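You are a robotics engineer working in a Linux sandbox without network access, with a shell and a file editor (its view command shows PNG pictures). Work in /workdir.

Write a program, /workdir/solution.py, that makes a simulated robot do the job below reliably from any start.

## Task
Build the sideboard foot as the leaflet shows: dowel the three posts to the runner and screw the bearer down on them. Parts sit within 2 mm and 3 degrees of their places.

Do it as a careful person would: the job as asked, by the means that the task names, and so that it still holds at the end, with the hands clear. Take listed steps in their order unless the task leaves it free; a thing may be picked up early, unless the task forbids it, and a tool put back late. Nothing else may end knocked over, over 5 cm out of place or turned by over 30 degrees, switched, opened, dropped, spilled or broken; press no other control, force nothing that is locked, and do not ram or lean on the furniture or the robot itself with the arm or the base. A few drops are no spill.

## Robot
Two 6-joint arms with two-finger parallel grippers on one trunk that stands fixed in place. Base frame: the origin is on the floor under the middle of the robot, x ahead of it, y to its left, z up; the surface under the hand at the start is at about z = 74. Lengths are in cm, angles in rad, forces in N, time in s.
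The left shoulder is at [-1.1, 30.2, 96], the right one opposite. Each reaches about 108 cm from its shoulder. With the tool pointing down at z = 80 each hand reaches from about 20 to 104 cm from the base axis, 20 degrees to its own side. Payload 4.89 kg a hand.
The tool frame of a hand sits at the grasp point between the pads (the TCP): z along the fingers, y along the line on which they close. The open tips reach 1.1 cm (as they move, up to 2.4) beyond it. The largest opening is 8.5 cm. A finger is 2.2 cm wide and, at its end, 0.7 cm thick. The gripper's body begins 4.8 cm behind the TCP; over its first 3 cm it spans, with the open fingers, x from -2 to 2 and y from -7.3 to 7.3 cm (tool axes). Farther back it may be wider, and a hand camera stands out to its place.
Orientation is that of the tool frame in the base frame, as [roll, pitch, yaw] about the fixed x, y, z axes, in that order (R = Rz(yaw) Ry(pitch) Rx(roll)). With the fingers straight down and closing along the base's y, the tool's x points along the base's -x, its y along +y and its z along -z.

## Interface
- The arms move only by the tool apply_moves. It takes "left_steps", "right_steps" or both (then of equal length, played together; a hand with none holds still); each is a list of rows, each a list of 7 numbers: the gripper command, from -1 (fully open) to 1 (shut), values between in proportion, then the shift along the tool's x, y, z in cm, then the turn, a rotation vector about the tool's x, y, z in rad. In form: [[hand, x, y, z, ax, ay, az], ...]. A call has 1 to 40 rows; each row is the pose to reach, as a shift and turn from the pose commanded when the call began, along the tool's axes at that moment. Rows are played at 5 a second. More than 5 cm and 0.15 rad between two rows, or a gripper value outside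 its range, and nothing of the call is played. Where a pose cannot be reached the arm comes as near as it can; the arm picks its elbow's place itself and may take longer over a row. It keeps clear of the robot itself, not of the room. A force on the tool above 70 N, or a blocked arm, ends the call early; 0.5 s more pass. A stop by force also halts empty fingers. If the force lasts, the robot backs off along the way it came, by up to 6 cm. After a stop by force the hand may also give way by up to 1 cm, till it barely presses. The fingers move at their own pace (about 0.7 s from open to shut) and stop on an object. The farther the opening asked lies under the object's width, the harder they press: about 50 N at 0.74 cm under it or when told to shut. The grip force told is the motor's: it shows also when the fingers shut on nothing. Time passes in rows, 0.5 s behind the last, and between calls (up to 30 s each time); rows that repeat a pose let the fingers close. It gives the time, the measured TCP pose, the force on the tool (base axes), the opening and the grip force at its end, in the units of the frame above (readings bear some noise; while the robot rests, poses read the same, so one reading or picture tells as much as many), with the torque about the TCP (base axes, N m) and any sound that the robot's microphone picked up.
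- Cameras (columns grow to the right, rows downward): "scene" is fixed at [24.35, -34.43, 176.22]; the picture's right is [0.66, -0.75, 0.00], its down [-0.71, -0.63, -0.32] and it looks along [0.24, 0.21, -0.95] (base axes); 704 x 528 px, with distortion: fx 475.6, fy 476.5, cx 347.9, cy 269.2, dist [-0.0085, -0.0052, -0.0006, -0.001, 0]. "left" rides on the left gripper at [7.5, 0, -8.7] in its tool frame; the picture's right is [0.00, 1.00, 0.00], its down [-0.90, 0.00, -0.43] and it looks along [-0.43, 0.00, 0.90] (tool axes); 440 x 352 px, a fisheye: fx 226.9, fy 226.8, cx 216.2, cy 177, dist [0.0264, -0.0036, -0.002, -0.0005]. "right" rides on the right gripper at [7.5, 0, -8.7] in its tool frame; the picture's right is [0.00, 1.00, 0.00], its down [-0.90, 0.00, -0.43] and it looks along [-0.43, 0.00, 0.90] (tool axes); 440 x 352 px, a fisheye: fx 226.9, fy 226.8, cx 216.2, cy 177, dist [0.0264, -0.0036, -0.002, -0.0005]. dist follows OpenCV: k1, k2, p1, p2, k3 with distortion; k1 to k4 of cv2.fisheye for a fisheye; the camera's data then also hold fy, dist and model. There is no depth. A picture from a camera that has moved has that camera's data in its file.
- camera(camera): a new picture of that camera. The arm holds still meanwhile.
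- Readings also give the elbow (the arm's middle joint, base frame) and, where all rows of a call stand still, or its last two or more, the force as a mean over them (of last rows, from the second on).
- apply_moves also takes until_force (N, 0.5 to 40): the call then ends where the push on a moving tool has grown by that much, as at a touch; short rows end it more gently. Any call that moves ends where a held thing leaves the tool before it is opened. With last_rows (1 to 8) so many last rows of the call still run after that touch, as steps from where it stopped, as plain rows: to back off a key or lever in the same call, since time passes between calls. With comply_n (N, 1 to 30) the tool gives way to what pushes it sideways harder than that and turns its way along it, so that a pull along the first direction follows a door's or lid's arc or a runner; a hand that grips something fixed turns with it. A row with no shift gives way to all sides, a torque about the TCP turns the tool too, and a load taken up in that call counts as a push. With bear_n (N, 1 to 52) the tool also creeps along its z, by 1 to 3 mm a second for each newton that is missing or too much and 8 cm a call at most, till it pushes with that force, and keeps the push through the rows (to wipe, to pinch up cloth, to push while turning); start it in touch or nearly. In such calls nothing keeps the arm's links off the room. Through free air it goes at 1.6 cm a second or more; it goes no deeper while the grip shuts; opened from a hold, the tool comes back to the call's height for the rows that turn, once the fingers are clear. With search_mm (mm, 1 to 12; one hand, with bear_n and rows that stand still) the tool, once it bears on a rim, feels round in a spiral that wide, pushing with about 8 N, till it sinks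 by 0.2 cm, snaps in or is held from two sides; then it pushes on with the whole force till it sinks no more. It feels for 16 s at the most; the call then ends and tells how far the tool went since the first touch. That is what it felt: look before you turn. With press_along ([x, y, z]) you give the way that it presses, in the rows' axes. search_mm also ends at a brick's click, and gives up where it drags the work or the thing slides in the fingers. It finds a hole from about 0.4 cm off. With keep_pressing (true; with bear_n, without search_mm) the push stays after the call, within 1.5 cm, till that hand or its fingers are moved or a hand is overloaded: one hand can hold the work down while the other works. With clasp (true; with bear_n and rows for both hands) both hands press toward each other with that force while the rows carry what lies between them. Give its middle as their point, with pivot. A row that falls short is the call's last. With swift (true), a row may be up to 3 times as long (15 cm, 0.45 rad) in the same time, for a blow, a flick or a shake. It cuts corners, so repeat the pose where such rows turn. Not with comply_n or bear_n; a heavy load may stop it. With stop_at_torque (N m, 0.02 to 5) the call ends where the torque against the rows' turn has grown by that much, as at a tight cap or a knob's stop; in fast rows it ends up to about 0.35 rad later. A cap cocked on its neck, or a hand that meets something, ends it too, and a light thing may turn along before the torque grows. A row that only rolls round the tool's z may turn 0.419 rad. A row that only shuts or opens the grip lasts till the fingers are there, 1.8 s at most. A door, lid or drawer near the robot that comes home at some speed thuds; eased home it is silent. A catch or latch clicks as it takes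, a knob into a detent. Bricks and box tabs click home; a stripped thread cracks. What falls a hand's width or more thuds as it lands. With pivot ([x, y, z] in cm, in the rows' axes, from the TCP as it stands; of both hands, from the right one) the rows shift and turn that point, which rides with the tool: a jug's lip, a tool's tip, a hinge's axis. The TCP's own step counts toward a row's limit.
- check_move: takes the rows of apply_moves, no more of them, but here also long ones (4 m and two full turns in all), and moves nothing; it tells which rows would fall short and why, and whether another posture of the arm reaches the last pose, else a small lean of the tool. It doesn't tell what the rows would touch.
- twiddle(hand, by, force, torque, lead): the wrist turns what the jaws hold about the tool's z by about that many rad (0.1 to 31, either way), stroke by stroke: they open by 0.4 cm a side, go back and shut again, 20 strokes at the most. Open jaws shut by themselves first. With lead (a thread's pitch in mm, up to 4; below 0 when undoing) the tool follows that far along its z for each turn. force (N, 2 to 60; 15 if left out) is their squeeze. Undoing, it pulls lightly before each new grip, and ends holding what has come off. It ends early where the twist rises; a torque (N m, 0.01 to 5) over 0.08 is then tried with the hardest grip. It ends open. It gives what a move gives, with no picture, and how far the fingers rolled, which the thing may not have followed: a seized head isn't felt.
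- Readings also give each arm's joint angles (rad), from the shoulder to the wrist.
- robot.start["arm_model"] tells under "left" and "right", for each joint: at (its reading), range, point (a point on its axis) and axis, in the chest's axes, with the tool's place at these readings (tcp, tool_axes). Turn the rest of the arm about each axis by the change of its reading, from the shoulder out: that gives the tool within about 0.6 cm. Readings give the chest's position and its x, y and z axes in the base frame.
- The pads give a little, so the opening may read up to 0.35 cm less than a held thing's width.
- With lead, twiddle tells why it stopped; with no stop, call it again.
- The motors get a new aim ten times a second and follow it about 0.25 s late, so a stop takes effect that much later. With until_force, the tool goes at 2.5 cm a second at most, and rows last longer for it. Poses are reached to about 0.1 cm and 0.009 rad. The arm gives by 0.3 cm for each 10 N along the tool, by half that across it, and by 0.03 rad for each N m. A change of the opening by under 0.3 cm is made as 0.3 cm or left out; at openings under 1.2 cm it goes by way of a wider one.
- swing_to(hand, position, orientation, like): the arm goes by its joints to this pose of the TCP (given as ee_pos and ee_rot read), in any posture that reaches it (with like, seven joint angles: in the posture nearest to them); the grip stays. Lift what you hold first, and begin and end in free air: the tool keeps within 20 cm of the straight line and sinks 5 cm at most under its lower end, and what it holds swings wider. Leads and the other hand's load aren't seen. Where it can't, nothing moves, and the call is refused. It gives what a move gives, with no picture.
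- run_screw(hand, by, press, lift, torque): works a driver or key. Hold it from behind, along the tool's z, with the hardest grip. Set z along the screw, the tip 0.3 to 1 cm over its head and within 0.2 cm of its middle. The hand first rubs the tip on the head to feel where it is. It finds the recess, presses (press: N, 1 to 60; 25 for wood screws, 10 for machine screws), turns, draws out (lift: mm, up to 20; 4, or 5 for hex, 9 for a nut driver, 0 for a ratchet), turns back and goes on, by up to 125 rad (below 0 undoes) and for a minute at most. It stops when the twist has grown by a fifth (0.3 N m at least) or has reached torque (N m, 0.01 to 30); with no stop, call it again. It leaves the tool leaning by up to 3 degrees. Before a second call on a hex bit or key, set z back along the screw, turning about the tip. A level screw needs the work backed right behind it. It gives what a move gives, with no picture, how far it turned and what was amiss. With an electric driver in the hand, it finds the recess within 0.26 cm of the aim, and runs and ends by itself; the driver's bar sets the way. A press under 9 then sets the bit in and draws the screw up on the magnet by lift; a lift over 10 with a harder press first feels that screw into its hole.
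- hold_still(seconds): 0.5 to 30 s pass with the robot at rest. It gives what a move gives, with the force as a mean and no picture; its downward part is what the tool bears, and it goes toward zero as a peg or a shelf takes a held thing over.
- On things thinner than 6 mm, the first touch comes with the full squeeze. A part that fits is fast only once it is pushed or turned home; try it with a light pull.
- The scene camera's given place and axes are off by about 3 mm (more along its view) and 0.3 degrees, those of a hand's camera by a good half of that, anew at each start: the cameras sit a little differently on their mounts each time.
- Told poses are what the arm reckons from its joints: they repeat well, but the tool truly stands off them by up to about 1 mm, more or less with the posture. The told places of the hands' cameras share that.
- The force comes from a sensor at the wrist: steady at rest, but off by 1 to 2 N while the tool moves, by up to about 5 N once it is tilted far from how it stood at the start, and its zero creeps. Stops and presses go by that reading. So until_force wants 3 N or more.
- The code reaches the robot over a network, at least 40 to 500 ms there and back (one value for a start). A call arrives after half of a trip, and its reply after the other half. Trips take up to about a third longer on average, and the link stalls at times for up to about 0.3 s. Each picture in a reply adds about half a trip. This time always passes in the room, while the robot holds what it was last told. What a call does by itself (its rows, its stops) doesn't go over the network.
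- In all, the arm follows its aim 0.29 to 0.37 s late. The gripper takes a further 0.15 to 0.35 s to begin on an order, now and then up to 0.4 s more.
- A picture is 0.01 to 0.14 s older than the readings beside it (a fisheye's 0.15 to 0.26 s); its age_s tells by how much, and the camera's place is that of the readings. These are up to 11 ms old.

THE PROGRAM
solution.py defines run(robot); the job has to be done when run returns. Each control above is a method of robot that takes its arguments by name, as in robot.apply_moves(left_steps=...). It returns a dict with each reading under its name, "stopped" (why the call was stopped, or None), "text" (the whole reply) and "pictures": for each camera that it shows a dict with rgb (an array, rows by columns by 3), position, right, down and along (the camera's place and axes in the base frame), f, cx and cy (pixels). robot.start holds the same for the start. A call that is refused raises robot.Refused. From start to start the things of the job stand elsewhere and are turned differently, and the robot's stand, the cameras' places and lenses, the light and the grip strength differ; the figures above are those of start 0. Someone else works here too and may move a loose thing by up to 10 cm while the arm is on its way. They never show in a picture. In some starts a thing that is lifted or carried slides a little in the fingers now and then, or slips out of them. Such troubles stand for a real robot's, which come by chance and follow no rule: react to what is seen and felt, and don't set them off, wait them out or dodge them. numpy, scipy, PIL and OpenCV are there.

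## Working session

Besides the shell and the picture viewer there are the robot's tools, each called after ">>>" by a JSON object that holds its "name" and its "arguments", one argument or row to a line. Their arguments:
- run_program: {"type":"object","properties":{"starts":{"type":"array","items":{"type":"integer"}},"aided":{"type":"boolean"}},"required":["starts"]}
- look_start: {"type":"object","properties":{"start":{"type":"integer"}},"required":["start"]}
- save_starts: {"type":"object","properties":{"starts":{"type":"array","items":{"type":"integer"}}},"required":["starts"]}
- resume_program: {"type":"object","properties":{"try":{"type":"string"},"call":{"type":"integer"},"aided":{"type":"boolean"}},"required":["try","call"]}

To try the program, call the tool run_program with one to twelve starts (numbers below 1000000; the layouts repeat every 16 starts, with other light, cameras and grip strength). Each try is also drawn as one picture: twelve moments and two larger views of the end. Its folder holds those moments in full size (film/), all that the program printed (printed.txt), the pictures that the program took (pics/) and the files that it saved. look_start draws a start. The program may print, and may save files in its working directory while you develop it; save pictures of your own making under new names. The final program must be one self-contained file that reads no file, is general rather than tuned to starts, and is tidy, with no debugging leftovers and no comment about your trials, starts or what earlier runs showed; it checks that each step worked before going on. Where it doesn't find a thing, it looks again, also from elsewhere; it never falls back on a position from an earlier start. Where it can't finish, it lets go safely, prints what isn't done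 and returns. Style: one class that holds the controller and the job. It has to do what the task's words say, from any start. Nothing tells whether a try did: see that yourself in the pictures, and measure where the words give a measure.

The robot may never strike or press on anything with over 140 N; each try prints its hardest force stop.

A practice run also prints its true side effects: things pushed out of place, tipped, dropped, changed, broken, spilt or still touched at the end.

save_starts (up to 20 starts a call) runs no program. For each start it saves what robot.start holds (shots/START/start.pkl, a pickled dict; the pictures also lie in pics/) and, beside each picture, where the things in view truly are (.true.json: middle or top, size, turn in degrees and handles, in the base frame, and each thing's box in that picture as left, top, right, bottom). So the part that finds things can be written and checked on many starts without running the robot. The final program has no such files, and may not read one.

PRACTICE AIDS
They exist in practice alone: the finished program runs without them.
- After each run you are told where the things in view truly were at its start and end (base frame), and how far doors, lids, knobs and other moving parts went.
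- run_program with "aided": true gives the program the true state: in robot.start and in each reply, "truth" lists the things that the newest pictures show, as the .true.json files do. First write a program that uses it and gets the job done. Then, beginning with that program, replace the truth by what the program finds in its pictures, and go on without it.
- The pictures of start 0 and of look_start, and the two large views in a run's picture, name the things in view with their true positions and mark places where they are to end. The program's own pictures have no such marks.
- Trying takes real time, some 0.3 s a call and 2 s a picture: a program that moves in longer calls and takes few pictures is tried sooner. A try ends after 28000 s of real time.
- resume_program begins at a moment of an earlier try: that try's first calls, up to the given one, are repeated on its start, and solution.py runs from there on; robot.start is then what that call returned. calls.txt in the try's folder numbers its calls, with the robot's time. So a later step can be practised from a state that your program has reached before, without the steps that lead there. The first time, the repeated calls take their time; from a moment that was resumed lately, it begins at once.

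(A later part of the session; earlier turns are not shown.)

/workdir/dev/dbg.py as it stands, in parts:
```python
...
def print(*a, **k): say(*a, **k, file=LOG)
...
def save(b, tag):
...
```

>>> {"name": "run_program", "arguments": {
  "starts": [210,211,212,213,214,215,216,217,218,219,220,221]
}}

```text
start 210: the program ran to its end; ended at 1089 s after 414 calls; force stops 1, the hardest at 70 N; side effects: none; picture: runs/063_start210/film.png
truly, at the start (base frame, cm): foot runner middle [54.4, -9.3, 75.3], turned -78.0 degrees; wide post middle [42.5, 16.7, 77.0], turned 173.0 degrees; narrow post middle [36.2, 13.7, 77.0], turned 161.0 degrees; wide post middle [57.2, 14.2, 77.0], turned 144.0 degrees; foot bearer middle [41.0, -8.0, 74.9], turned -79.0 degrees; wooden dowel middle [40.4, -34.2, 77.8], turned -126.0 degrees; wooden dowel middle [38.7, -36.7, 77.8], turned -126.0 degrees; wood screw middle [36.9, -39.1, 76.6], turned -126.0 degrees; wooden dowel middle [35.1, -41.5, 77.8], turned -126.0 degrees; wood screw middle [42.9, -36.0, 76.6], turned -126.0 degrees; wooden dowel middle [41.1, -38.4, 77.8], turned -126.0 degrees; wooden dowel middle [39.3, -40.9, 77.8], turned -126.0 degrees; wood screw middle [37.6, -43.3, 76.6], turned -126.0 degrees; foot leaflet middle [79.9, 2.8, 87.3], turned -75.0 degrees; cross screwdriver middle [57.4, -43.4, 84.1], turned -124.0 degrees; electric cross screwdriver middle [62.0, -36.4, 89.9], turned -124.0 degrees
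truly, at the end (base frame, cm): foot runner middle [54.0, -9.3, 75.3], turned -77.0 degrees; wide post middle [56.8, -21.5, 79.6], turned -46.0 degrees; narrow post middle [54.0, -9.3, 79.6], turned -19.0 degrees; wide post middle [51.1, 2.8, 79.6], turned 164.0 degrees; foot bearer middle [54.0, -9.4, 83.5], turned -77.0 degrees; cross screwdriver middle [57.4, -43.4, 84.1], turned -124.0 degrees; striped model door middle [48.7, 42.5, 79.5], turned -90.0 degrees; striped model door middle [52.2, 42.5, 79.5], turned -90.0 degrees; electric cross screwdriver middle [62.0, -36.3, 89.9], turned -124.0 degrees; wide back panel middle [55.7, 42.5, 79.5], turned -90.0 degrees; narrow back panel middle [59.2, 42.5, 79.5], turned -90.0 degrees; narrow back panel middle [62.7, 42.5, 79.5], turned -90.0 degrees; way bar (green end pushed in: it drives in; red: o middle [61.6, -36.1, 84.8], slid to 0.5 (shut -0.5, open 0.5); panel holder middle [57.5, 42.5, 75.5], turned -90.0 degrees; wide back panel middle [66.2, 42.5, 79.5], turned -90.0 degrees; model drawer middle [55.0, 54.8, 75.9], turned -90.0 degrees
truly, parts that move: way bar (green end pushed in: it drives in; red: o slides from -5 (shut) to 5 (open) mm: 5 at the start, 5 to 5 on the way, 5 at the end; electric cross screwdriver shaft turns from 0 (shut) to 360 (open) degrees: -0 at the start, -14633.8 to -0 on the way, -14633.8 at the end
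The foot is built.

start 211: the program ran to its end; ended at 847 s after 361 calls; force stops 0; side effects: none; picture: runs/063_start211/film.png
truly, at the start (base frame, cm): foot runner middle [43.1, -3.6, 75.3], turned -92.0 degrees; wide post middle [33.5, 26.8, 77.0], turned 158.0 degrees; narrow post middle [53.0, 19.1, 77.0], turned 120.0 degrees; wide post middle [52.3, 28.2, 77.0], turned 158.0 degrees; foot bearer middle [31.3, -10.3, 74.9], turned -78.0 degrees; wooden dowel middle [32.3, -31.8, 77.8], turned -72.0 degrees; wooden dowel middle [33.2, -34.7, 77.8], turned -72.0 degrees; wood screw middle [34.2, -37.5, 76.6], turned -72.0 degrees; wooden dowel middle [35.1, -40.4, 77.8], turned -72.0 degrees; wood screw middle [35.1, -30.9, 76.6], turned -72.0 degrees; wooden dowel middle [36.0, -33.7, 77.8], turned -72.0 degrees; wooden dowel middle [37.0, -36.6, 77.8], turned -72.0 degrees; wood screw middle [38.0, -39.4, 76.6], turned -72.0 degrees; cross screwdriver middle [49.2, -45.2, 84.1], turned -83.0 degrees; electric cross screwdriver middle [48.0, -36.9, 89.9], turned -83.0 degrees; way bar (green end pushed in: it drives in; red: o middle [47.5, -36.9, 84.8], slid to 0.5 (shut -0.5, open 0.5)
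truly, at the end (base frame, cm): foot runner middle [43.0, -3.5, 75.3], turned -91.0 degrees; wide post middle [43.3, 9.0, 79.6], turned 150.0 degrees; narrow post middle [43.0, -3.5, 79.6], turned 6.0 degrees; wide post middle [42.8, -16.0, 79.6], turned 150.0 degrees; foot bearer middle [43.1, -3.5, 83.5], turned -91.0 degrees; cross screwdriver middle [49.0, -45.3, 84.1], turned -82.0 degrees; electric cross screwdriver middle [48.0, -36.8, 89.9], turned -82.0 degrees; striped model door middle [47.2, 47.5, 79.5], turned -90.0 degrees; wide back panel middle [50.7, 47.5, 79.5], turned -90.0 degrees; striped model door middle [43.7, 47.5, 79.5], turned -90.0 degrees; narrow back panel middle [54.2, 47.5, 79.5], turned -90.0 degrees; narrow back panel middle [57.7, 47.5, 79.5], turned -90.0 degrees; way bar (green end pushed in: it drives in; red: o middle [47.6, -37.0, 84.8], slid to 0.5 (shut -0.5, open 0.5); wide back panel middle [61.2, 47.5, 79.5], turned -90.0 degrees; panel holder middle [52.5, 47.5, 75.5], turned -90.0 degrees; electric cross screwdriver shaft middle [48.1, -37.0, 79.5], turned to -14979.4 degrees (shut 0.0, open 360.0)
truly, parts that move: way bar (green end pushed in: it drives in; red: o slides from -5 (shut) to 5 (open) mm: 5 at the start, 5 to 5 on the way, 5 at the end; electric cross screwdriver shaft turns from 0 (shut) to 360 (open) degrees: -0 at the start, -14979.4 to -0 on the way, -14979.4 at the end
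The foot is built.

start 212: the program ran to its end; ended at 878 s after 379 calls; force stops 0; side effects: none; picture: runs/063_start212/film.png
truly, at the start (base frame, cm): foot runner middle [46.2, -6.7, 75.3], turned -103.0 degrees; wide post middle [40.2, 26.0, 77.0], turned 147.0 degrees; narrow post middle [30.0, 14.4, 77.0], turned 133.0 degrees; wide post middle [62.8, 15.2, 77.0], turned 167.0 degrees; foot bearer middle [27.5, -17.3, 74.9], turned -92.0 degrees; wooden dowel middle [39.5, -32.5, 77.8], turned -62.0 degrees; wooden dowel middle [40.9, -35.2, 77.8], turned -62.0 degrees; wood screw middle [42.4, -37.8, 76.6], turned -62.0 degrees; wooden dowel middle [43.7, -40.5, 77.8], turned -62.0 degrees; wood screw middle [42.2, -31.1, 76.6], turned -62.0 degrees; wooden dowel middle [43.6, -33.8, 77.8], turned -62.0 degrees; wooden dowel middle [45.0, -36.4, 77.8], turned -62.0 degrees; wood screw middle [46.4, -39.1, 76.6], turned -62.0 degrees; cross screwdriver middle [61.1, -33.7, 84.1], turned -101.0 degrees; electric cross screwdriver middle [62.5, -25.4, 89.9], turned -101.0 degrees; screw stand middle [42.9, -35.8, 75.9], turned -62.0 degrees
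truly, at the end (base frame, cm): foot runner middle [46.2, -6.7, 75.3], turned -102.0 degrees; wide post middle [43.6, -18.9, 79.6], turned 0.0 degrees; narrow post middle [46.2, -6.7, 79.6], turned -157.0 degrees; wide post middle [48.9, 5.5, 79.6], turned 137.0 degrees; foot bearer middle [46.2, -6.7, 83.5], turned -102.0 degrees; striped model door middle [47.2, 42.5, 79.5], turned -90.0 degrees; wide back panel middle [50.7, 42.5, 79.5], turned -90.0 degrees; striped model door middle [43.7, 42.5, 79.5], turned -90.0 degrees; narrow back panel middle [54.2, 42.5, 79.5], turned -90.0 degrees; narrow back panel middle [57.7, 42.5, 79.5], turned -90.0 degrees; wide back panel middle [61.2, 42.5, 79.5], turned -90.0 degrees; panel holder middle [52.5, 42.5, 75.5], turned -90.0 degrees; cross screwdriver middle [61.0, -33.7, 84.1], turned -100.0 degrees; model drawer middle [50.0, 54.8, 75.9], turned -90.0 degrees; electric cross screwdriver middle [62.4, -25.3, 89.9], turned -100.0 degrees; way bar (green end pushed in: it drives in; red: o middle [62.0, -25.3, 84.8], slid to 0.5 (shut -0.5, open 0.5)
truly, parts that move: way bar (green end pushed in: it drives in; red: o slides from -5 (shut) to 5 (open) mm: 5 at the start, 5 to 5 on the way, 5 at the end; electric cross screwdriver shaft turns from 0 (shut) to 360 (open) degrees: -0 at the start, -14986.3 to 0.2 on the way, -14986.3 at the end
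The foot is built.

start 213: the program ran to its end; ended at 1296 s after 433 calls; force stops 1, the hardest at 70 N; side effects: foot drivers power is still touched; picture: runs/063_start213/film.png
truly, at the start (base frame, cm): foot runner middle [49.8, -6.0, 75.3], turned -94.0 degrees; wide post middle [42.8, 24.5, 77.0], turned 179.0 degrees; narrow post middle [56.9, 23.7, 77.0], turned -178.0 degrees; wide post middle [67.6, 11.7, 77.0], turned 158.0 degrees; foot bearer middle [37.3, -2.6, 74.9], turned -79.0 degrees; wooden dowel middle [33.8, -32.1, 77.8], turned -85.0 degrees; wooden dowel middle [34.1, -35.1, 77.8], turned -85.0 degrees; wood screw middle [34.4, -38.1, 76.6], turned -85.0 degrees; wooden dowel middle [34.6, -41.1, 77.8], turned -85.0 degrees; wood screw middle [36.9, -31.9, 76.6], turned -85.0 degrees; wooden dowel middle [37.1, -34.9, 77.8], turned -85.0 degrees; wooden dowel middle [37.3, -37.8, 77.8], turned -85.0 degrees; wood screw middle [37.6, -40.8, 76.6], turned -85.0 degrees; cross screwdriver middle [50.3, -44.4, 84.1], turned -114.0 degrees; electric cross screwdriver middle [53.7, -36.7, 89.9], turned -114.0 degrees; way bar (green end pushed in: it drives in; red: o middle [53.3, -36.5, 84.8], slid to 0.5 (shut -0.5, open 0.5)
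truly, at the end (base frame, cm): foot runner middle [49.6, -6.5, 75.3], turned -94.0 degrees; wide post middle [48.7, -19.0, 79.6], turned -173.0 degrees; narrow post middle [49.6, -6.5, 79.6], turned -62.0 degrees; wide post middle [50.4, 6.0, 79.6], turned 151.0 degrees; foot bearer middle [49.6, -6.5, 83.5], turned -94.0 degrees; wood screw middle [50.4, 6.0, 84.4], turned 134.0 degrees; wood screw middle [48.7, -18.9, 82.2], turned -60.0 degrees; electric cross screwdriver middle [54.0, -36.3, 99.2], turned -115.0 degrees; way bar (green end pushed in: it drives in; red: o middle [53.5, -36.1, 94.2], slid to 0.5 (shut -0.5, open 0.5); electric cross screwdriver shaft middle [53.9, -36.4, 88.8], turned to -30939.6 degrees (shut 0.0, open 360.0); cross screwdriver middle [50.3, -44.6, 84.1], turned -114.0 degrees; tool block middle [52.1, -40.7, 77.5], turned -114.0 degrees; striped model door middle [48.7, 42.5, 79.5], turned -90.0 degrees; striped model door middle [52.2, 42.5, 79.5], turned -90.0 degrees; wide back panel middle [55.7, 42.5, 79.5], turned -90.0 degrees; narrow back panel middle [59.2, 42.5, 79.5], turned -90.0 degrees
truly, parts that move: way bar (green end pushed in: it drives in; red: o slides from -5 (shut) to 5 (open) mm: 5 at the start, 5 to 5 on the way, 5 at the end; electric cross screwdriver shaft turns from 0 (shut) to 360 (open) degrees: -0 at the start, -30939.6 to -0 on the way, -30939.6 at the end
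Stopped: the screw does not go home. Not done: drive the left screw; drive the middle screw; put the driver back; check the foot.
The right hand could not be cleared properly.

start 214: the program ran to its end; ended at 967 s after 407 calls; force stops 0; side effects: none; picture: runs/063_start214/film.png
truly, at the start (base frame, cm): foot runner middle [49.5, -1.4, 75.3], turned -87.0 degrees; wide post middle [30.9, 25.4, 77.0], turned -166.0 degrees; narrow post middle [41.7, 15.8, 77.0], turned 145.0 degrees; wide post middle [56.5, 22.8, 77.0], turned -152.0 degrees; foot bearer middle [29.8, -4.4, 74.9], turned -84.0 degrees; wooden dowel middle [36.8, -28.1, 77.8], turned -121.0 degrees; wooden dowel middle [35.2, -30.7, 77.8], turned -121.0 degrees; wood screw middle [33.7, -33.3, 76.6], turned -121.0 degrees; wooden dowel middle [32.1, -35.8, 77.8], turned -121.0 degrees; wood screw middle [39.4, -29.7, 76.6], turned -121.0 degrees; wooden dowel middle [37.8, -32.2, 77.8], turned -121.0 degrees; wooden dowel middle [36.2, -34.8, 77.8], turned -121.0 degrees; wood screw middle [34.7, -37.4, 76.6], turned -121.0 degrees; electric cross screwdriver middle [60.5, -27.1, 89.9], turned -81.0 degrees; cross screwdriver middle [61.9, -35.3, 84.1], turned -81.0 degrees; way bar (green end pushed in: it drives in; red: o middle [60.1, -27.1, 84.8], slid to 0.5 (shut -0.5, open 0.5)
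truly, at the end (base frame, cm): foot runner middle [49.0, -1.4, 75.3], turned -86.0 degrees; wide post middle [49.8, -13.8, 79.6], turned 32.0 degrees; narrow post middle [49.0, -1.4, 79.6], turned 62.0 degrees; wide post middle [48.2, 11.1, 79.6], turned 141.0 degrees; foot bearer middle [49.0, -1.4, 83.5], turned -86.0 degrees; wood screw middle [48.2, 11.1, 82.2], turned -158.0 degrees; wood screw middle [49.8, -13.8, 82.2], turned -116.0 degrees; wood screw middle [49.0, -1.4, 82.2], turned 161.0 degrees; striped model door middle [47.3, 47.5, 79.5], turned -90.0 degrees; wide back panel middle [50.8, 47.5, 79.5], turned -90.0 degrees; striped model door middle [43.8, 47.5, 79.5], turned -90.0 degrees; narrow back panel middle [54.3, 47.5, 79.5], turned -90.0 degrees; narrow back panel middle [57.8, 47.5, 79.5], turned -90.0 degrees; wide back panel middle [61.3, 47.5, 79.5], turned -90.0 degrees; cross screwdriver middle [61.9, -35.3, 84.1], turned -81.0 degrees; panel holder middle [52.5, 47.5, 75.5], turned -90.0 degrees
truly, parts that move: way bar (green end pushed in: it drives in; red: o slides from -5 (shut) to 5 (open) mm: 5 at the start, 5 to 5 on the way, 5 at the end; electric cross screwdriver shaft turns from 0 (shut) to 360 (open) degrees: -0 at the start, -14661.7 to 0.1 on the way, -14661.7 at the end
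The foot is built.

start 215: the program ran to its end; ended at 958 s after 409 calls; force stops 1, the hardest at 70 N; side effects: none; picture: runs/063_start215/film.png
truly, at the start (base frame, cm): foot runner middle [47.6, -8.2, 75.3], turned -75.0 degrees; wide post middle [34.4, 21.4, 77.0], turned -168.0 degrees; narrow post middle [43.9, 14.4, 77.0], turned 174.0 degrees; wide post middle [50.7, 24.5, 77.0], turned 170.0 degrees; foot bearer middle [33.5, -1.7, 74.9], turned -83.0 degrees; wooden dowel middle [32.5, -25.8, 77.8], turned -97.0 degrees; wooden dowel middle [32.2, -28.8, 77.8], turned -97.0 degrees; wood screw middle [31.9, -31.8, 76.6], turned -97.0 degrees; wooden dowel middle [31.5, -34.7, 77.8], turned -97.0 degrees; wood screw middle [35.5, -26.2, 76.6], turned -97.0 degrees; wooden dowel middle [35.2, -29.1, 77.8], turned -97.0 degrees; wooden dowel middle [34.8, -32.1, 77.8], turned -97.0 degrees; wood screw middle [34.5, -35.1, 76.6], turned -97.0 degrees; electric cross screwdriver middle [44.5, -34.6, 89.9], turned -73.0 degrees; foot leaflet middle [70.2, 0.6, 87.3], turned -89.0 degrees; cross screwdriver middle [47.1, -42.6, 84.1], turned -73.0 degrees
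truly, at the end (base frame, cm): foot runner middle [47.1, -8.0, 75.3], turned -75.0 degrees; wide post middle [43.9, 4.1, 79.6], turned 174.0 degrees; narrow post middle [47.1, -8.0, 79.6], turned 166.0 degrees; wide post middle [50.3, -20.1, 79.6], turned -6.0 degrees; foot bearer middle [47.1, -8.0, 83.5], turned -75.0 degrees; cross screwdriver middle [47.1, -42.6, 84.1], turned -73.0 degrees; striped model door middle [47.2, 47.5, 79.5], turned -90.0 degrees; wide back panel middle [50.7, 47.5, 79.5], turned -90.0 degrees; electric cross screwdriver middle [44.7, -34.7, 89.9], turned -73.0 degrees; striped model door middle [43.7, 47.5, 79.5], turned -90.0 degrees; narrow back panel middle [54.2, 47.5, 79.5], turned -90.0 degrees; narrow back panel middle [57.7, 47.5, 79.5], turned -90.0 degrees; wide back panel middle [61.2, 47.5, 79.5], turned -90.0 degrees; panel holder middle [52.5, 47.5, 75.5], turned -90.0 degrees; way bar (green end pushed in: it drives in; red: o middle [44.2, -34.8, 84.8], slid to 0.5 (shut -0.5, open 0.5); model drawer middle [50.0, 59.8, 75.9], turned -90.0 degrees
truly, parts that move: way bar (green end pushed in: it drives in; red: o slides from -5 (shut) to 5 (open) mm: 5 at the start, 5 to 5 on the way, 5 at the end; electric cross screwdriver shaft turns from 0 (shut) to 360 (open) degrees: -0 at the start, -14937.5 to -0 on the way, -14937.5 at the end
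The foot is built.

start 216: the program ran to its end; ended at 896 s after 372 calls; force stops 0; side effects: none; picture: runs/063_start216/film.png
truly, at the start (base frame, cm): foot runner middle [47.9, -4.4, 75.3], turned -89.0 degrees; wide post middle [32.7, 19.2, 77.0], turned -172.0 degrees; narrow post middle [47.1, 21.4, 77.0], turned 156.0 degrees; wide post middle [39.6, 17.6, 77.0], turned 169.0 degrees; foot bearer middle [31.6, -5.7, 74.9], turned -86.0 degrees; wooden dowel middle [37.3, -31.3, 77.8], turned -82.0 degrees; wooden dowel middle [37.7, -34.3, 77.8], turned -82.0 degrees; wood screw middle [38.1, -37.3, 76.6], turned -82.0 degrees; wooden dowel middle [38.5, -40.2, 77.8], turned -82.0 degrees; wood screw middle [40.3, -30.9, 76.6], turned -82.0 degrees; wooden dowel middle [40.7, -33.9, 77.8], turned -82.0 degrees; wooden dowel middle [41.1, -36.8, 77.8], turned -82.0 degrees; wood screw middle [41.5, -39.8, 76.6], turned -82.0 degrees; electric cross screwdriver middle [57.7, -19.9, 89.9], turned -76.0 degrees; way bar (green end pushed in: it drives in; red: o middle [57.3, -20.1, 84.8], slid to 0.5 (shut -0.5, open 0.5); electric cross screwdriver shaft middle [57.8, -19.9, 79.5], turned to -0.0 degrees (shut 0.0, open 360.0)
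truly, at the end (base frame, cm): foot runner middle [48.0, -4.4, 75.3], turned -88.0 degrees; wide post middle [48.4, -16.9, 79.6], turned -6.0 degrees; narrow post middle [48.0, -4.4, 79.6], turned 160.0 degrees; wide post middle [47.5, 8.1, 79.6], turned 157.0 degrees; foot bearer middle [48.0, -4.4, 83.5], turned -88.0 degrees; wood screw middle [47.5, 8.1, 82.2], turned -150.0 degrees; wide back panel middle [50.7, 47.5, 79.5], turned -90.0 degrees; narrow back panel middle [54.2, 47.5, 79.5], turned -90.0 degrees; narrow back panel middle [57.7, 47.5, 79.5], turned -90.0 degrees; wide back panel middle [61.2, 47.5, 79.5], turned -90.0 degrees; panel holder middle [52.5, 47.5, 75.5], turned -90.0 degrees; cross screwdriver middle [59.9, -28.0, 84.1], turned -76.0 degrees; electric cross screwdriver middle [57.8, -20.1, 89.9], turned -76.0 degrees; screw stand middle [39.4, -35.5, 75.9], turned -82.0 degrees; way bar (green end pushed in: it drives in; red: o middle [57.3, -20.2, 84.8], slid to 0.5 (shut -0.5, open 0.5); tool block middle [58.9, -24.1, 77.5], turned -76.0 degrees
truly, parts that move: way bar (green end pushed in: it drives in; red: o slides from -5 (shut) to 5 (open) mm: 5 at the start, 5 to 5 on the way, 5 at the end; electric cross screwdriver shaft turns from 0 (shut) to 360 (open) degrees: -0 at the start, -14702.7 to -0 on the way, -14702.7 at the end
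The foot is built.

start 217: the program ran to its end; ended at 900 s after 425 calls; force stops 1, the hardest at 70 N; side effects: none; picture: runs/063_start217/film.png
truly, at the start (base frame, cm): foot runner middle [42.9, -5.2, 75.3], turned -90.0 degrees; wide post middle [40.7, 17.4, 77.0], turned 167.0 degrees; narrow post middle [33.6, 18.7, 77.0], turned 146.0 degrees; wide post middle [49.9, 27.1, 77.0], turned 173.0 degrees; foot bearer middle [31.5, -1.7, 74.9], turned -86.0 degrees; wooden dowel middle [35.3, -26.9, 77.8], turned -88.0 degrees; wooden dowel middle [35.4, -29.9, 77.8], turned -88.0 degrees; wood screw middle [35.5, -32.9, 76.6], turned -88.0 degrees; wooden dowel middle [35.5, -35.9, 77.8], turned -88.0 degrees; wood screw middle [38.3, -26.9, 76.6], turned -88.0 degrees; wooden dowel middle [38.4, -29.8, 77.8], turned -88.0 degrees; wooden dowel middle [38.5, -32.8, 77.8], turned -88.0 degrees; wood screw middle [38.6, -35.8, 76.6], turned -88.0 degrees; cross screwdriver middle [59.0, -39.1, 84.1], turned -75.0 degrees; electric cross screwdriver middle [56.8, -31.0, 89.9], turned -75.0 degrees; way bar (green end pushed in: it drives in; red: o middle [56.3, -31.2, 84.8], slid to 0.5 (shut -0.5, open 0.5)
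truly, at the end (base frame, cm): foot runner middle [42.9, -5.2, 75.3], turned -89.0 degrees; wide post middle [42.7, 7.3, 79.6], turned 107.0 degrees; narrow post middle [42.9, -5.2, 79.6], turned 131.0 degrees; wide post middle [43.0, -17.7, 79.6], turned 16.0 degrees; foot bearer middle [42.9, -5.2, 83.5], turned -89.0 degrees; striped model door middle [47.2, 47.5, 79.5], turned -90.0 degrees; wide back panel middle [50.7, 47.5, 79.5], turned -90.0 degrees; striped model door middle [43.7, 47.5, 79.5], turned -90.0 degrees; cross screwdriver middle [59.0, -39.1, 84.1], turned -75.0 degrees; narrow back panel middle [54.2, 47.5, 79.5], turned -90.0 degrees; narrow back panel middle [57.7, 47.5, 79.5], turned -90.0 degrees; electric cross screwdriver middle [56.5, -30.9, 89.9], turned -75.0 degrees; wide back panel middle [61.2, 47.5, 79.5], turned -90.0 degrees; panel holder middle [52.5, 47.5, 75.5], turned -90.0 degrees; way bar (green end pushed in: it drives in; red: o middle [56.2, -31.1, 84.8], slid to 0.5 (shut -0.5, open 0.5); model drawer middle [50.0, 59.8, 75.9], turned -90.0 degrees
truly, parts that move: way bar (green end pushed in: it drives in; red: o slides from -5 (shut) to 5 (open) mm: 5 at the start, 5 to 5 on the way, 5 at the end; electric cross screwdriver shaft turns from 0 (shut) to 360 (open) degrees: -0 at the start, -15186.4 to -0 on the way, -15186.4 at the end
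The foot is built.

start 218: the program ran to its end; ended at 893 s after 364 calls; force stops 1, the hardest at 70 N; side effects: none; picture: runs/063_start218/film.png
truly, at the start (base frame, cm): foot runner middle [47.8, -1.4, 75.3], turned -91.0 degrees; wide post middle [36.8, 26.7, 77.0], turned 151.0 degrees; narrow post middle [50.4, 25.3, 77.0], turned 122.0 degrees; wide post middle [59.4, 12.4, 77.0], turned 148.0 degrees; foot bearer middle [33.4, 0.6, 74.9], turned -114.0 degrees; wooden dowel middle [37.2, -20.9, 77.8], turned -91.0 degrees; wooden dowel middle [37.2, -23.9, 77.8], turned -91.0 degrees; wood screw middle [37.2, -27.0, 76.6], turned -91.0 degrees; wooden dowel middle [37.1, -29.9, 77.8], turned -91.0 degrees; wood screw middle [40.2, -21.0, 76.6], turned -91.0 degrees; wooden dowel middle [40.2, -24.0, 77.8], turned -91.0 degrees; wooden dowel middle [40.2, -27.0, 77.8], turned -91.0 degrees; wood screw middle [40.2, -30.0, 76.6], turned -91.0 degrees; cross screwdriver middle [62.6, -35.7, 84.1], turned -95.0 degrees; electric cross screwdriver middle [63.2, -27.4, 89.9], turned -95.0 degrees; way bar (green end pushed in: it drives in; red: o middle [62.8, -27.3, 84.8], slid to 0.5 (shut -0.5, open 0.5)
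truly, at the end (base frame, cm): foot runner middle [47.4, -1.7, 75.3], turned -91.0 degrees; wide post middle [47.2, -14.2, 79.6], turned -6.0 degrees; narrow post middle [47.4, -1.7, 79.6], turned -20.0 degrees; wide post middle [47.6, 10.8, 79.6], turned 153.0 degrees; foot bearer middle [47.4, -1.7, 83.5], turned -91.0 degrees; striped model door middle [47.2, 47.5, 79.5], turned -90.0 degrees; wide back panel middle [50.7, 47.5, 79.5], turned -90.0 degrees; narrow back panel middle [54.2, 47.5, 79.5], turned -90.0 degrees; narrow back panel middle [57.7, 47.5, 79.5], turned -90.0 degrees; wide back panel middle [61.2, 47.5, 79.5], turned -90.0 degrees; cross screwdriver middle [62.5, -35.7, 84.1], turned -95.0 degrees; panel holder middle [52.5, 47.5, 75.5], turned -90.0 degrees; electric cross screwdriver middle [63.0, -27.2, 89.9], turned -95.0 degrees; way bar (green end pushed in: it drives in; red: o middle [62.7, -27.2, 84.8], slid to 0.5 (shut -0.5, open 0.5); tool block middle [62.9, -31.6, 77.5], turned -95.0 degrees; electric cross screwdriver shaft middle [63.3, -27.3, 79.5], turned to -14910.2 degrees (shut 0.0, open 360.0)
truly, parts that move: way bar (green end pushed in: it drives in; red: o slides from -5 (shut) to 5 (open) mm: 5 at the start, 5 to 5 on the way, 5 at the end; electric cross screwdriver shaft turns from 0 (shut) to 360 (open) degrees: -0 at the start, -14910.2 to 0.7 on the way, -14910.2 at the end
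The foot is built.

start 219: the program ran to its end; ended at 883 s after 366 calls; force stops 3, the hardest at 70 N; side effects: none; picture: runs/063_start219/film.png
truly, at the start (base frame, cm): foot runner middle [43.6, -7.1, 75.3], turned -89.0 degrees; wide post middle [28.9, 25.5, 77.0], turned -156.0 degrees; narrow post middle [47.4, 24.4, 77.0], turned 137.0 degrees; wide post middle [54.8, 14.4, 77.0], turned 164.0 degrees; foot bearer middle [27.5, -6.0, 74.9], turned -90.0 degrees; wooden dowel middle [30.9, -33.4, 77.8], turned -63.0 degrees; wooden dowel middle [32.3, -36.1, 77.8], turned -63.0 degrees; wood screw middle [33.7, -38.8, 76.6], turned -63.0 degrees; wooden dowel middle [34.9, -41.5, 77.8], turned -63.0 degrees; wood screw middle [33.7, -32.1, 76.6], turned -63.0 degrees; wooden dowel middle [34.9, -34.8, 77.8], turned -63.0 degrees; wooden dowel middle [36.3, -37.4, 77.8], turned -63.0 degrees; wood screw middle [37.7, -40.1, 76.6], turned -63.0 degrees; electric cross screwdriver middle [57.6, -30.2, 89.9], turned -90.0 degrees; cross screwdriver middle [57.7, -38.6, 84.1], turned -90.0 degrees; way bar (green end pushed in: it drives in; red: o middle [57.1, -30.2, 84.8], slid to 0.5 (shut -0.5, open 0.5)
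truly, at the end (base frame, cm): foot runner middle [43.4, -6.8, 75.3], turned -90.0 degrees; wide post middle [43.5, -19.3, 79.6], turned 98.0 degrees; narrow post middle [43.4, -6.8, 79.6], turned 10.0 degrees; wide post middle [43.4, 5.7, 79.6], turned 114.0 degrees; foot bearer middle [43.4, -6.8, 83.5], turned -90.0 degrees; striped model door middle [47.2, 47.5, 79.5], turned -90.0 degrees; wide back panel middle [50.7, 47.5, 79.5], turned -90.0 degrees; striped model door middle [43.7, 47.5, 79.5], turned -90.0 degrees; cross screwdriver middle [57.7, -38.6, 84.1], turned -90.0 degrees; narrow back panel middle [54.2, 47.5, 79.5], turned -90.0 degrees; narrow back panel middle [57.7, 47.5, 79.5], turned -90.0 degrees; electric cross screwdriver middle [57.8, -30.1, 89.9], turned -89.0 degrees; wide back panel middle [61.2, 47.5, 79.5], turned -90.0 degrees; panel holder middle [52.5, 47.5, 75.5], turned -90.0 degrees; way bar (green end pushed in: it drives in; red: o middle [57.3, -30.1, 84.9], slid to 0.5 (shut -0.5, open 0.5); model drawer middle [50.0, 59.8, 75.9], turned -90.0 degrees
truly, parts that move: way bar (green end pushed in: it drives in; red: o slides from -5 (shut) to 5 (open) mm: 5 at the start, 5 to 5 on the way, 5 at the end; electric cross screwdriver shaft turns from 0 (shut) to 360 (open) degrees: -0 at the start, -15238.9 to -0 on the way, -15238.9 at the end
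The foot is built.

start 220: the program ran to its end; ended at 1070 s after 431 calls; force stops 1, the hardest at 70 N; side effects: none; picture: runs/063_start220/film.png
truly, at the start (base frame, cm): foot runner middle [56.1, -17.6, 75.3], turned -100.0 degrees; wide post middle [46.5, 15.3, 77.0], turned -177.0 degrees; narrow post middle [54.4, 18.5, 77.0], turned 138.0 degrees; wide post middle [62.3, 11.7, 77.0], turned 175.0 degrees; foot bearer middle [41.4, -10.1, 74.9], turned -74.0 degrees; wooden dowel middle [44.9, -43.2, 77.8], turned -122.0 degrees; wooden dowel middle [43.3, -45.8, 77.8], turned -122.0 degrees; wood screw middle [41.7, -48.4, 76.6], turned -122.0 degrees; wooden dowel middle [40.1, -50.9, 77.8], turned -122.0 degrees; wood screw middle [47.4, -44.8, 76.6], turned -122.0 degrees; wooden dowel middle [45.8, -47.3, 77.8], turned -122.0 degrees; wooden dowel middle [44.2, -49.9, 77.8], turned -122.0 degrees; wood screw middle [42.7, -52.5, 76.6], turned -122.0 degrees; screw stand middle [43.8, -47.8, 75.9], turned -122.0 degrees; electric cross screwdriver middle [69.6, -38.4, 89.9], turned -85.0 degrees; cross screwdriver middle [70.5, -46.7, 84.1], turned -85.0 degrees
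truly, at the end (base frame, cm): foot runner middle [56.1, -17.3, 75.3], turned -99.0 degrees; wide post middle [54.1, -29.6, 79.6], turned 136.0 degrees; narrow post middle [56.1, -17.3, 79.6], turned -7.0 degrees; wide post middle [58.1, -4.9, 79.6], turned 178.0 degrees; foot bearer middle [56.1, -17.2, 83.5], turned -99.0 degrees; striped model door middle [53.7, 37.5, 79.5], turned -90.0 degrees; striped model door middle [57.2, 37.5, 79.5], turned -90.0 degrees; electric cross screwdriver middle [69.8, -38.3, 89.9], turned -84.0 degrees; wide back panel middle [60.7, 37.5, 79.5], turned -90.0 degrees; cross screwdriver middle [70.5, -46.7, 84.1], turned -85.0 degrees; narrow back panel middle [64.2, 37.5, 79.5], turned -90.0 degrees; narrow back panel middle [67.7, 37.5, 79.5], turned -90.0 degrees; model drawer middle [60.0, 49.8, 75.9], turned -90.0 degrees; panel holder middle [62.5, 37.5, 75.5], turned -90.0 degrees; bottom board middle [47.0, 55.5, 74.6], turned 90.0 degrees; screw stand middle [43.8, -47.9, 75.9], turned -121.0 degrees
truly, parts that move: way bar (green end pushed in: it drives in; red: o slides from -5 (shut) to 5 (open) mm: 5 at the start, 5 to 5 on the way, 5 at the end; electric cross screwdriver shaft turns from 0 (shut) to 360 (open) degrees: -0 at the start, -17442.8 to 0.1 on the way, -17442.8 at the end
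The foot is built.

start 221: the program ran to its end; ended at 1033 s after 406 calls; force stops 0; side effects: none; picture: runs/063_start221/film.png
truly, at the start (base frame, cm): foot runner middle [54.6, -14.4, 75.3], turned -72.0 degrees; wide post middle [40.3, 16.0, 77.0], turned 179.0 degrees; narrow post middle [47.9, 14.4, 77.0], turned 131.0 degrees; wide post middle [70.2, 13.4, 77.0], turned 154.0 degrees; foot bearer middle [38.9, -9.7, 74.9], turned -80.0 degrees; wooden dowel middle [32.7, -36.3, 77.8], turned -94.0 degrees; wooden dowel middle [32.5, -39.3, 77.8], turned -94.0 degrees; wood screw middle [32.3, -42.3, 76.6], turned -94.0 degrees; wooden dowel middle [32.0, -45.2, 77.8], turned -94.0 degrees; wood screw middle [35.7, -36.5, 76.6], turned -94.0 degrees; wooden dowel middle [35.4, -39.4, 77.8], turned -94.0 degrees; wooden dowel middle [35.2, -42.4, 77.8], turned -94.0 degrees; wood screw middle [35.1, -45.4, 76.6], turned -94.0 degrees; electric cross screwdriver middle [55.7, -42.8, 89.9], turned -65.0 degrees; way bar (green end pushed in: it drives in; red: o middle [55.3, -43.0, 84.8], slid to 0.5 (shut -0.5, open 0.5); cross screwdriver middle [59.3, -50.4, 84.1], turned -65.0 degrees
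truly, at the end (base frame, cm): foot runner middle [54.2, -14.6, 75.3], turned -72.0 degrees; wide post middle [50.3, -2.7, 79.6], turned 156.0 degrees; narrow post middle [54.2, -14.6, 79.6], turned 47.0 degrees; wide post middle [58.2, -26.4, 79.6], turned 13.0 degrees; foot bearer middle [54.3, -14.6, 83.5], turned -72.0 degrees; electric cross screwdriver middle [55.4, -42.6, 89.9], turned -65.0 degrees; cross screwdriver middle [59.3, -50.4, 84.1], turned -65.0 degrees; striped model door middle [48.7, 37.5, 79.5], turned -90.0 degrees; way bar (green end pushed in: it drives in; red: o middle [55.1, -42.9, 84.8], slid to 0.5 (shut -0.5, open 0.5); striped model door middle [52.2, 37.5, 79.5], turned -90.0 degrees; wide back panel middle [55.7, 37.5, 79.5], turned -90.0 degrees; narrow back panel middle [59.2, 37.5, 79.5], turned -90.0 degrees; narrow back panel middle [62.7, 37.5, 79.5], turned -90.0 degrees; electric cross screwdriver shaft middle [55.7, -42.8, 79.5], turned to -17517.4 degrees (shut 0.0, open 360.0); panel holder middle [57.5, 37.5, 75.5], turned -90.0 degrees; model drawer middle [55.0, 49.8, 75.9], turned -90.0 degrees
truly, parts that move: way bar (green end pushed in: it drives in; red: o slides from -5 (shut) to 5 (open) mm: 5 at the start, 5 to 5 on the way, 5 at the end; electric cross screwdriver shaft turns from 0 (shut) to 360 (open) degrees: -0 at the start, -17517.5 to 0.1 on the way, -17517.4 at the end
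The foot is built.
```

```bash
cd /workdir; sed -n '325,440p' runs/063_start213/calls.txt | cut -c1-170; ls runs/063_start213/pics | tail -70 | tr '\n' ' '
```

```text
325 781.7 s apply_moves
326 815.3 s run_screw
327 817.3 s apply_moves
328 818.5 s apply_moves
329 820.5 s apply_moves
330 820.7 s camera
331 823.1 s apply_moves
332 827.8 s apply_moves
333 828.0 s camera
334 830.9 s apply_moves
335 831.1 s check_move
336 832.9 s apply_moves
337 835.8 s apply_moves
338 837.0 s apply_moves
339 839.0 s apply_moves
340 842.4 s apply_moves
341 842.7 s camera
342 844.8 s apply_moves
343 846.6 s apply_moves
344 879.1 s run_screw
345 879.4 s camera
346 880.9 s apply_moves
347 882.8 s apply_moves
348 883.0 s camera
349 885.3 s apply_moves
350 887.3 s apply_moves
351 888.8 s apply_moves
352 893.4 s apply_moves
353 895.4 s apply_moves
354 895.6 s camera
355 897.7 s apply_moves
356 899.5 s apply_moves
357 938.4 s run_screw
358 938.6 s camera
359 940.2 s apply_moves
360 942.0 s apply_moves
361 942.2 s camera
362 944.1 s apply_moves
363 944.3 s camera
364 946.4 s apply_moves
365 948.2 s apply_moves
366 949.4 s apply_moves
367 1026.7 s run_screw
368 1026.9 s camera
369 1028.5 s apply_moves
370 1030.3 s apply_moves
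371 1030.5 s camera
372 1032.4 s apply_moves
373 1032.6 s camera
374 1034.8 s apply_moves
375 1036.6 s apply_moves
376 1111.9 s run_screw
377 1112.1 s camera
378 1113.7 s apply_moves
379 1115.5 s apply_moves
380 1115.7 s camera
381 1117.6 s apply_moves
382 1117.9 s camera
383 1120.0 s apply_moves
384 1121.8 s apply_moves
385 1148.3 s run_screw
386 1148.6 s camera
387 1150.2 s apply_moves
388 1152.0 s apply_moves
389 1152.2 s camera
390 1154.2 s apply_moves
391 1154.6 s camera
392 1156.7 s apply_moves
393 1158.5 s apply_moves
394 1236.2 s run_screw
395 1236.5 s camera
396 1238.0 s apply_moves
397 1239.8 s apply_moves
398 1240.1 s camera
399 1244.2 s apply_moves
400 1244.4 s camera
401 1246.7 s apply_moves
402 1248.5 s apply_moves
403 1250.6 s apply_moves
404 1251.8 s apply_moves
405 1253.8 s apply_moves
406 1254.0 s camera
407 1256.2 s apply_moves
408 1258.0 s apply_moves
409 1259.2 s apply_moves
410 1261.3 s apply_moves
411 1262.6 s apply_moves
412 1264.6 s apply_moves
413 1264.8 s camera
414 1267.0 s apply_moves
415 1268.8 s apply_moves
416 1270.0 s apply_moves
417 1271.2 s apply_moves
418 1272.5 s apply_moves
419 1274.7 s apply_moves
420 1275.9 s apply_moves
421 1278.0 s apply_moves
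422 1278.2 s camera
423 1280.5 s apply_moves
424 1282.3 s apply_moves
425 1283.5 s apply_moves
426 1285.0 s apply_moves
427 1286.3 s apply_moves
428 1288.3 s apply_moves
429 1288.5 s camera
430 1290.8 s apply_moves
431 1292.6 s apply_moves
432 1294.9 s apply_moves
433 1296.1 s apply_moves
333_left.json 333_left.png 336_right.json 336_right.png 345_right.json 345_right.png 347_right.json 347_right.png 352_right.json 352_right.png 355_right.json 355_right.png 357_right.json 357_right.png 362_right.json 362_right.png 365_right.json 365_right.png 367_right.json 367_right.png 377_right.json 377_right.png 380_left.json 380_left.png 388_right.json 388_right.png 393_right.json 393_right.png 396_right.json 396_right.png 402_right.json 402_right.png 407_right.json 407_right.png 410_right.json 410_right.png 412_right.json 412_right.png 418_right.json 418_right.png 421_right.json 421_right.png 423_right.json 423_right.png 428_right.json 428_right.png 431_right.json 431_right.png 433_right.json 433_right.png 437_right.json 437_right.png 440_right.json 440_right.png 442_right.json 442_right.png 447_right.json 447_right.png 450_right.json 450_right.png 452_right.json 452_right.png 458_right.json 458_right.png 465_right.json 465_right.png 474_right.json 474_right.png 481_right.json 481_right.png 
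```

View /workdir/runs/063_start213/film.png

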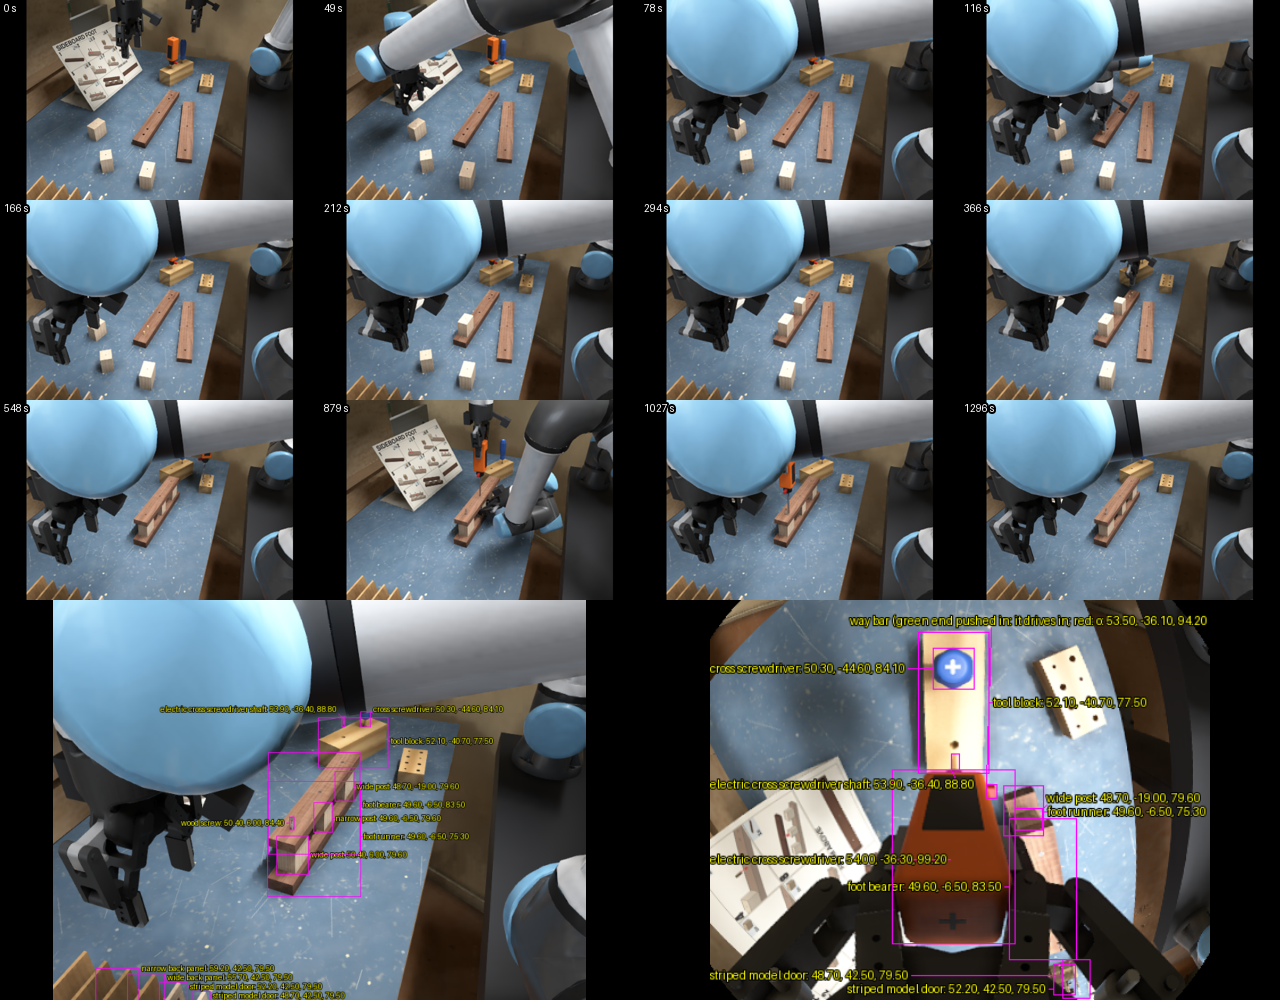

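```bash
cd /workdir; sed -n '270,326p' runs/063_start213/calls.txt | grep -n 'run_screw\|camera' | tr '\n' ';'; echo; python3 - <<'E'
from PIL import Image, ImageDraw
import glob,re,os
d='runs/063_start213/pics/'
fs=sorted(glob.glob(d+'*_right.png'))
print([os.path.basename(f)[:3] for f in fs][-45:])
sel=fs[-38:]
W=Image.new('RGB',(220*10,352*4))
for i,f in enumerate(sel):
    m=Image.open(f).convert('RGB').crop((106,0,326,352)); ImageDraw.Draw(m).text((2,2),os.path.basename(f)[:3],fill=(255,255,0))
    W.paste(m,((i%10)*220,(i//10)*352))
W.save('dev/d213.png')
E
grep -n 'def panel_ends' -A32 dev/a_vision.py
```

```text
1:270 547.9 s run_screw;5:274 555.1 s camera;7:276 558.4 s camera;10:279 592.8 s run_screw;11:280 593.0 s camera;14:283 596.7 s camera;17:286 604.6 s camera;19:288 608.1 s camera;21:290 612.0 s camera;24:293 619.0 s camera;28:297 666.6 s run_screw;32:301 673.5 s camera;34:303 677.9 s camera;37:306 722.2 s run_screw;38:307 722.4 s camera;41:310 726.0 s camera;43:312 728.2 s camera;46:315 766.9 s run_screw;47:316 767.1 s camera;50:319 770.7 s camera;52:321 775.5 s camera;57:326 815.3 s run_screw;
['189', '198', '212', '220', '297', '299', '304', '307', '316', '318', '323', '326', '336', '345', '347', '352', '355', '357', '362', '365', '367', '377', '388', '393', '396', '402', '407', '410', '412', '418', '421', '423', '428', '431', '433', '437', '440', '442', '447', '450', '452', '458', '465', '474', '481']
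563:def panel_ends(view, tool):
564-    """Where along the tool the dark panel on the front of the held driver seems to begin and to end."""
565-    def rim(along):
566-        strip = np.array([[(2.1, y, z) for z in along] for y in (-0.8, -0.4, 0, 0.4, 0.8)])
567-        red, _, blue = sample(view.rgb, project(view, carry(tool, strip))).mean(axis=0).T
568-        return along[np.argmax(ndimage.gaussian_filter1d(red - blue, 8, order=1))]
569-
570-    near = rim(np.arange(5.5, -1.5, -0.01))
571-    return near, rim(near + np.arange(4, 7.6, 0.015))
```

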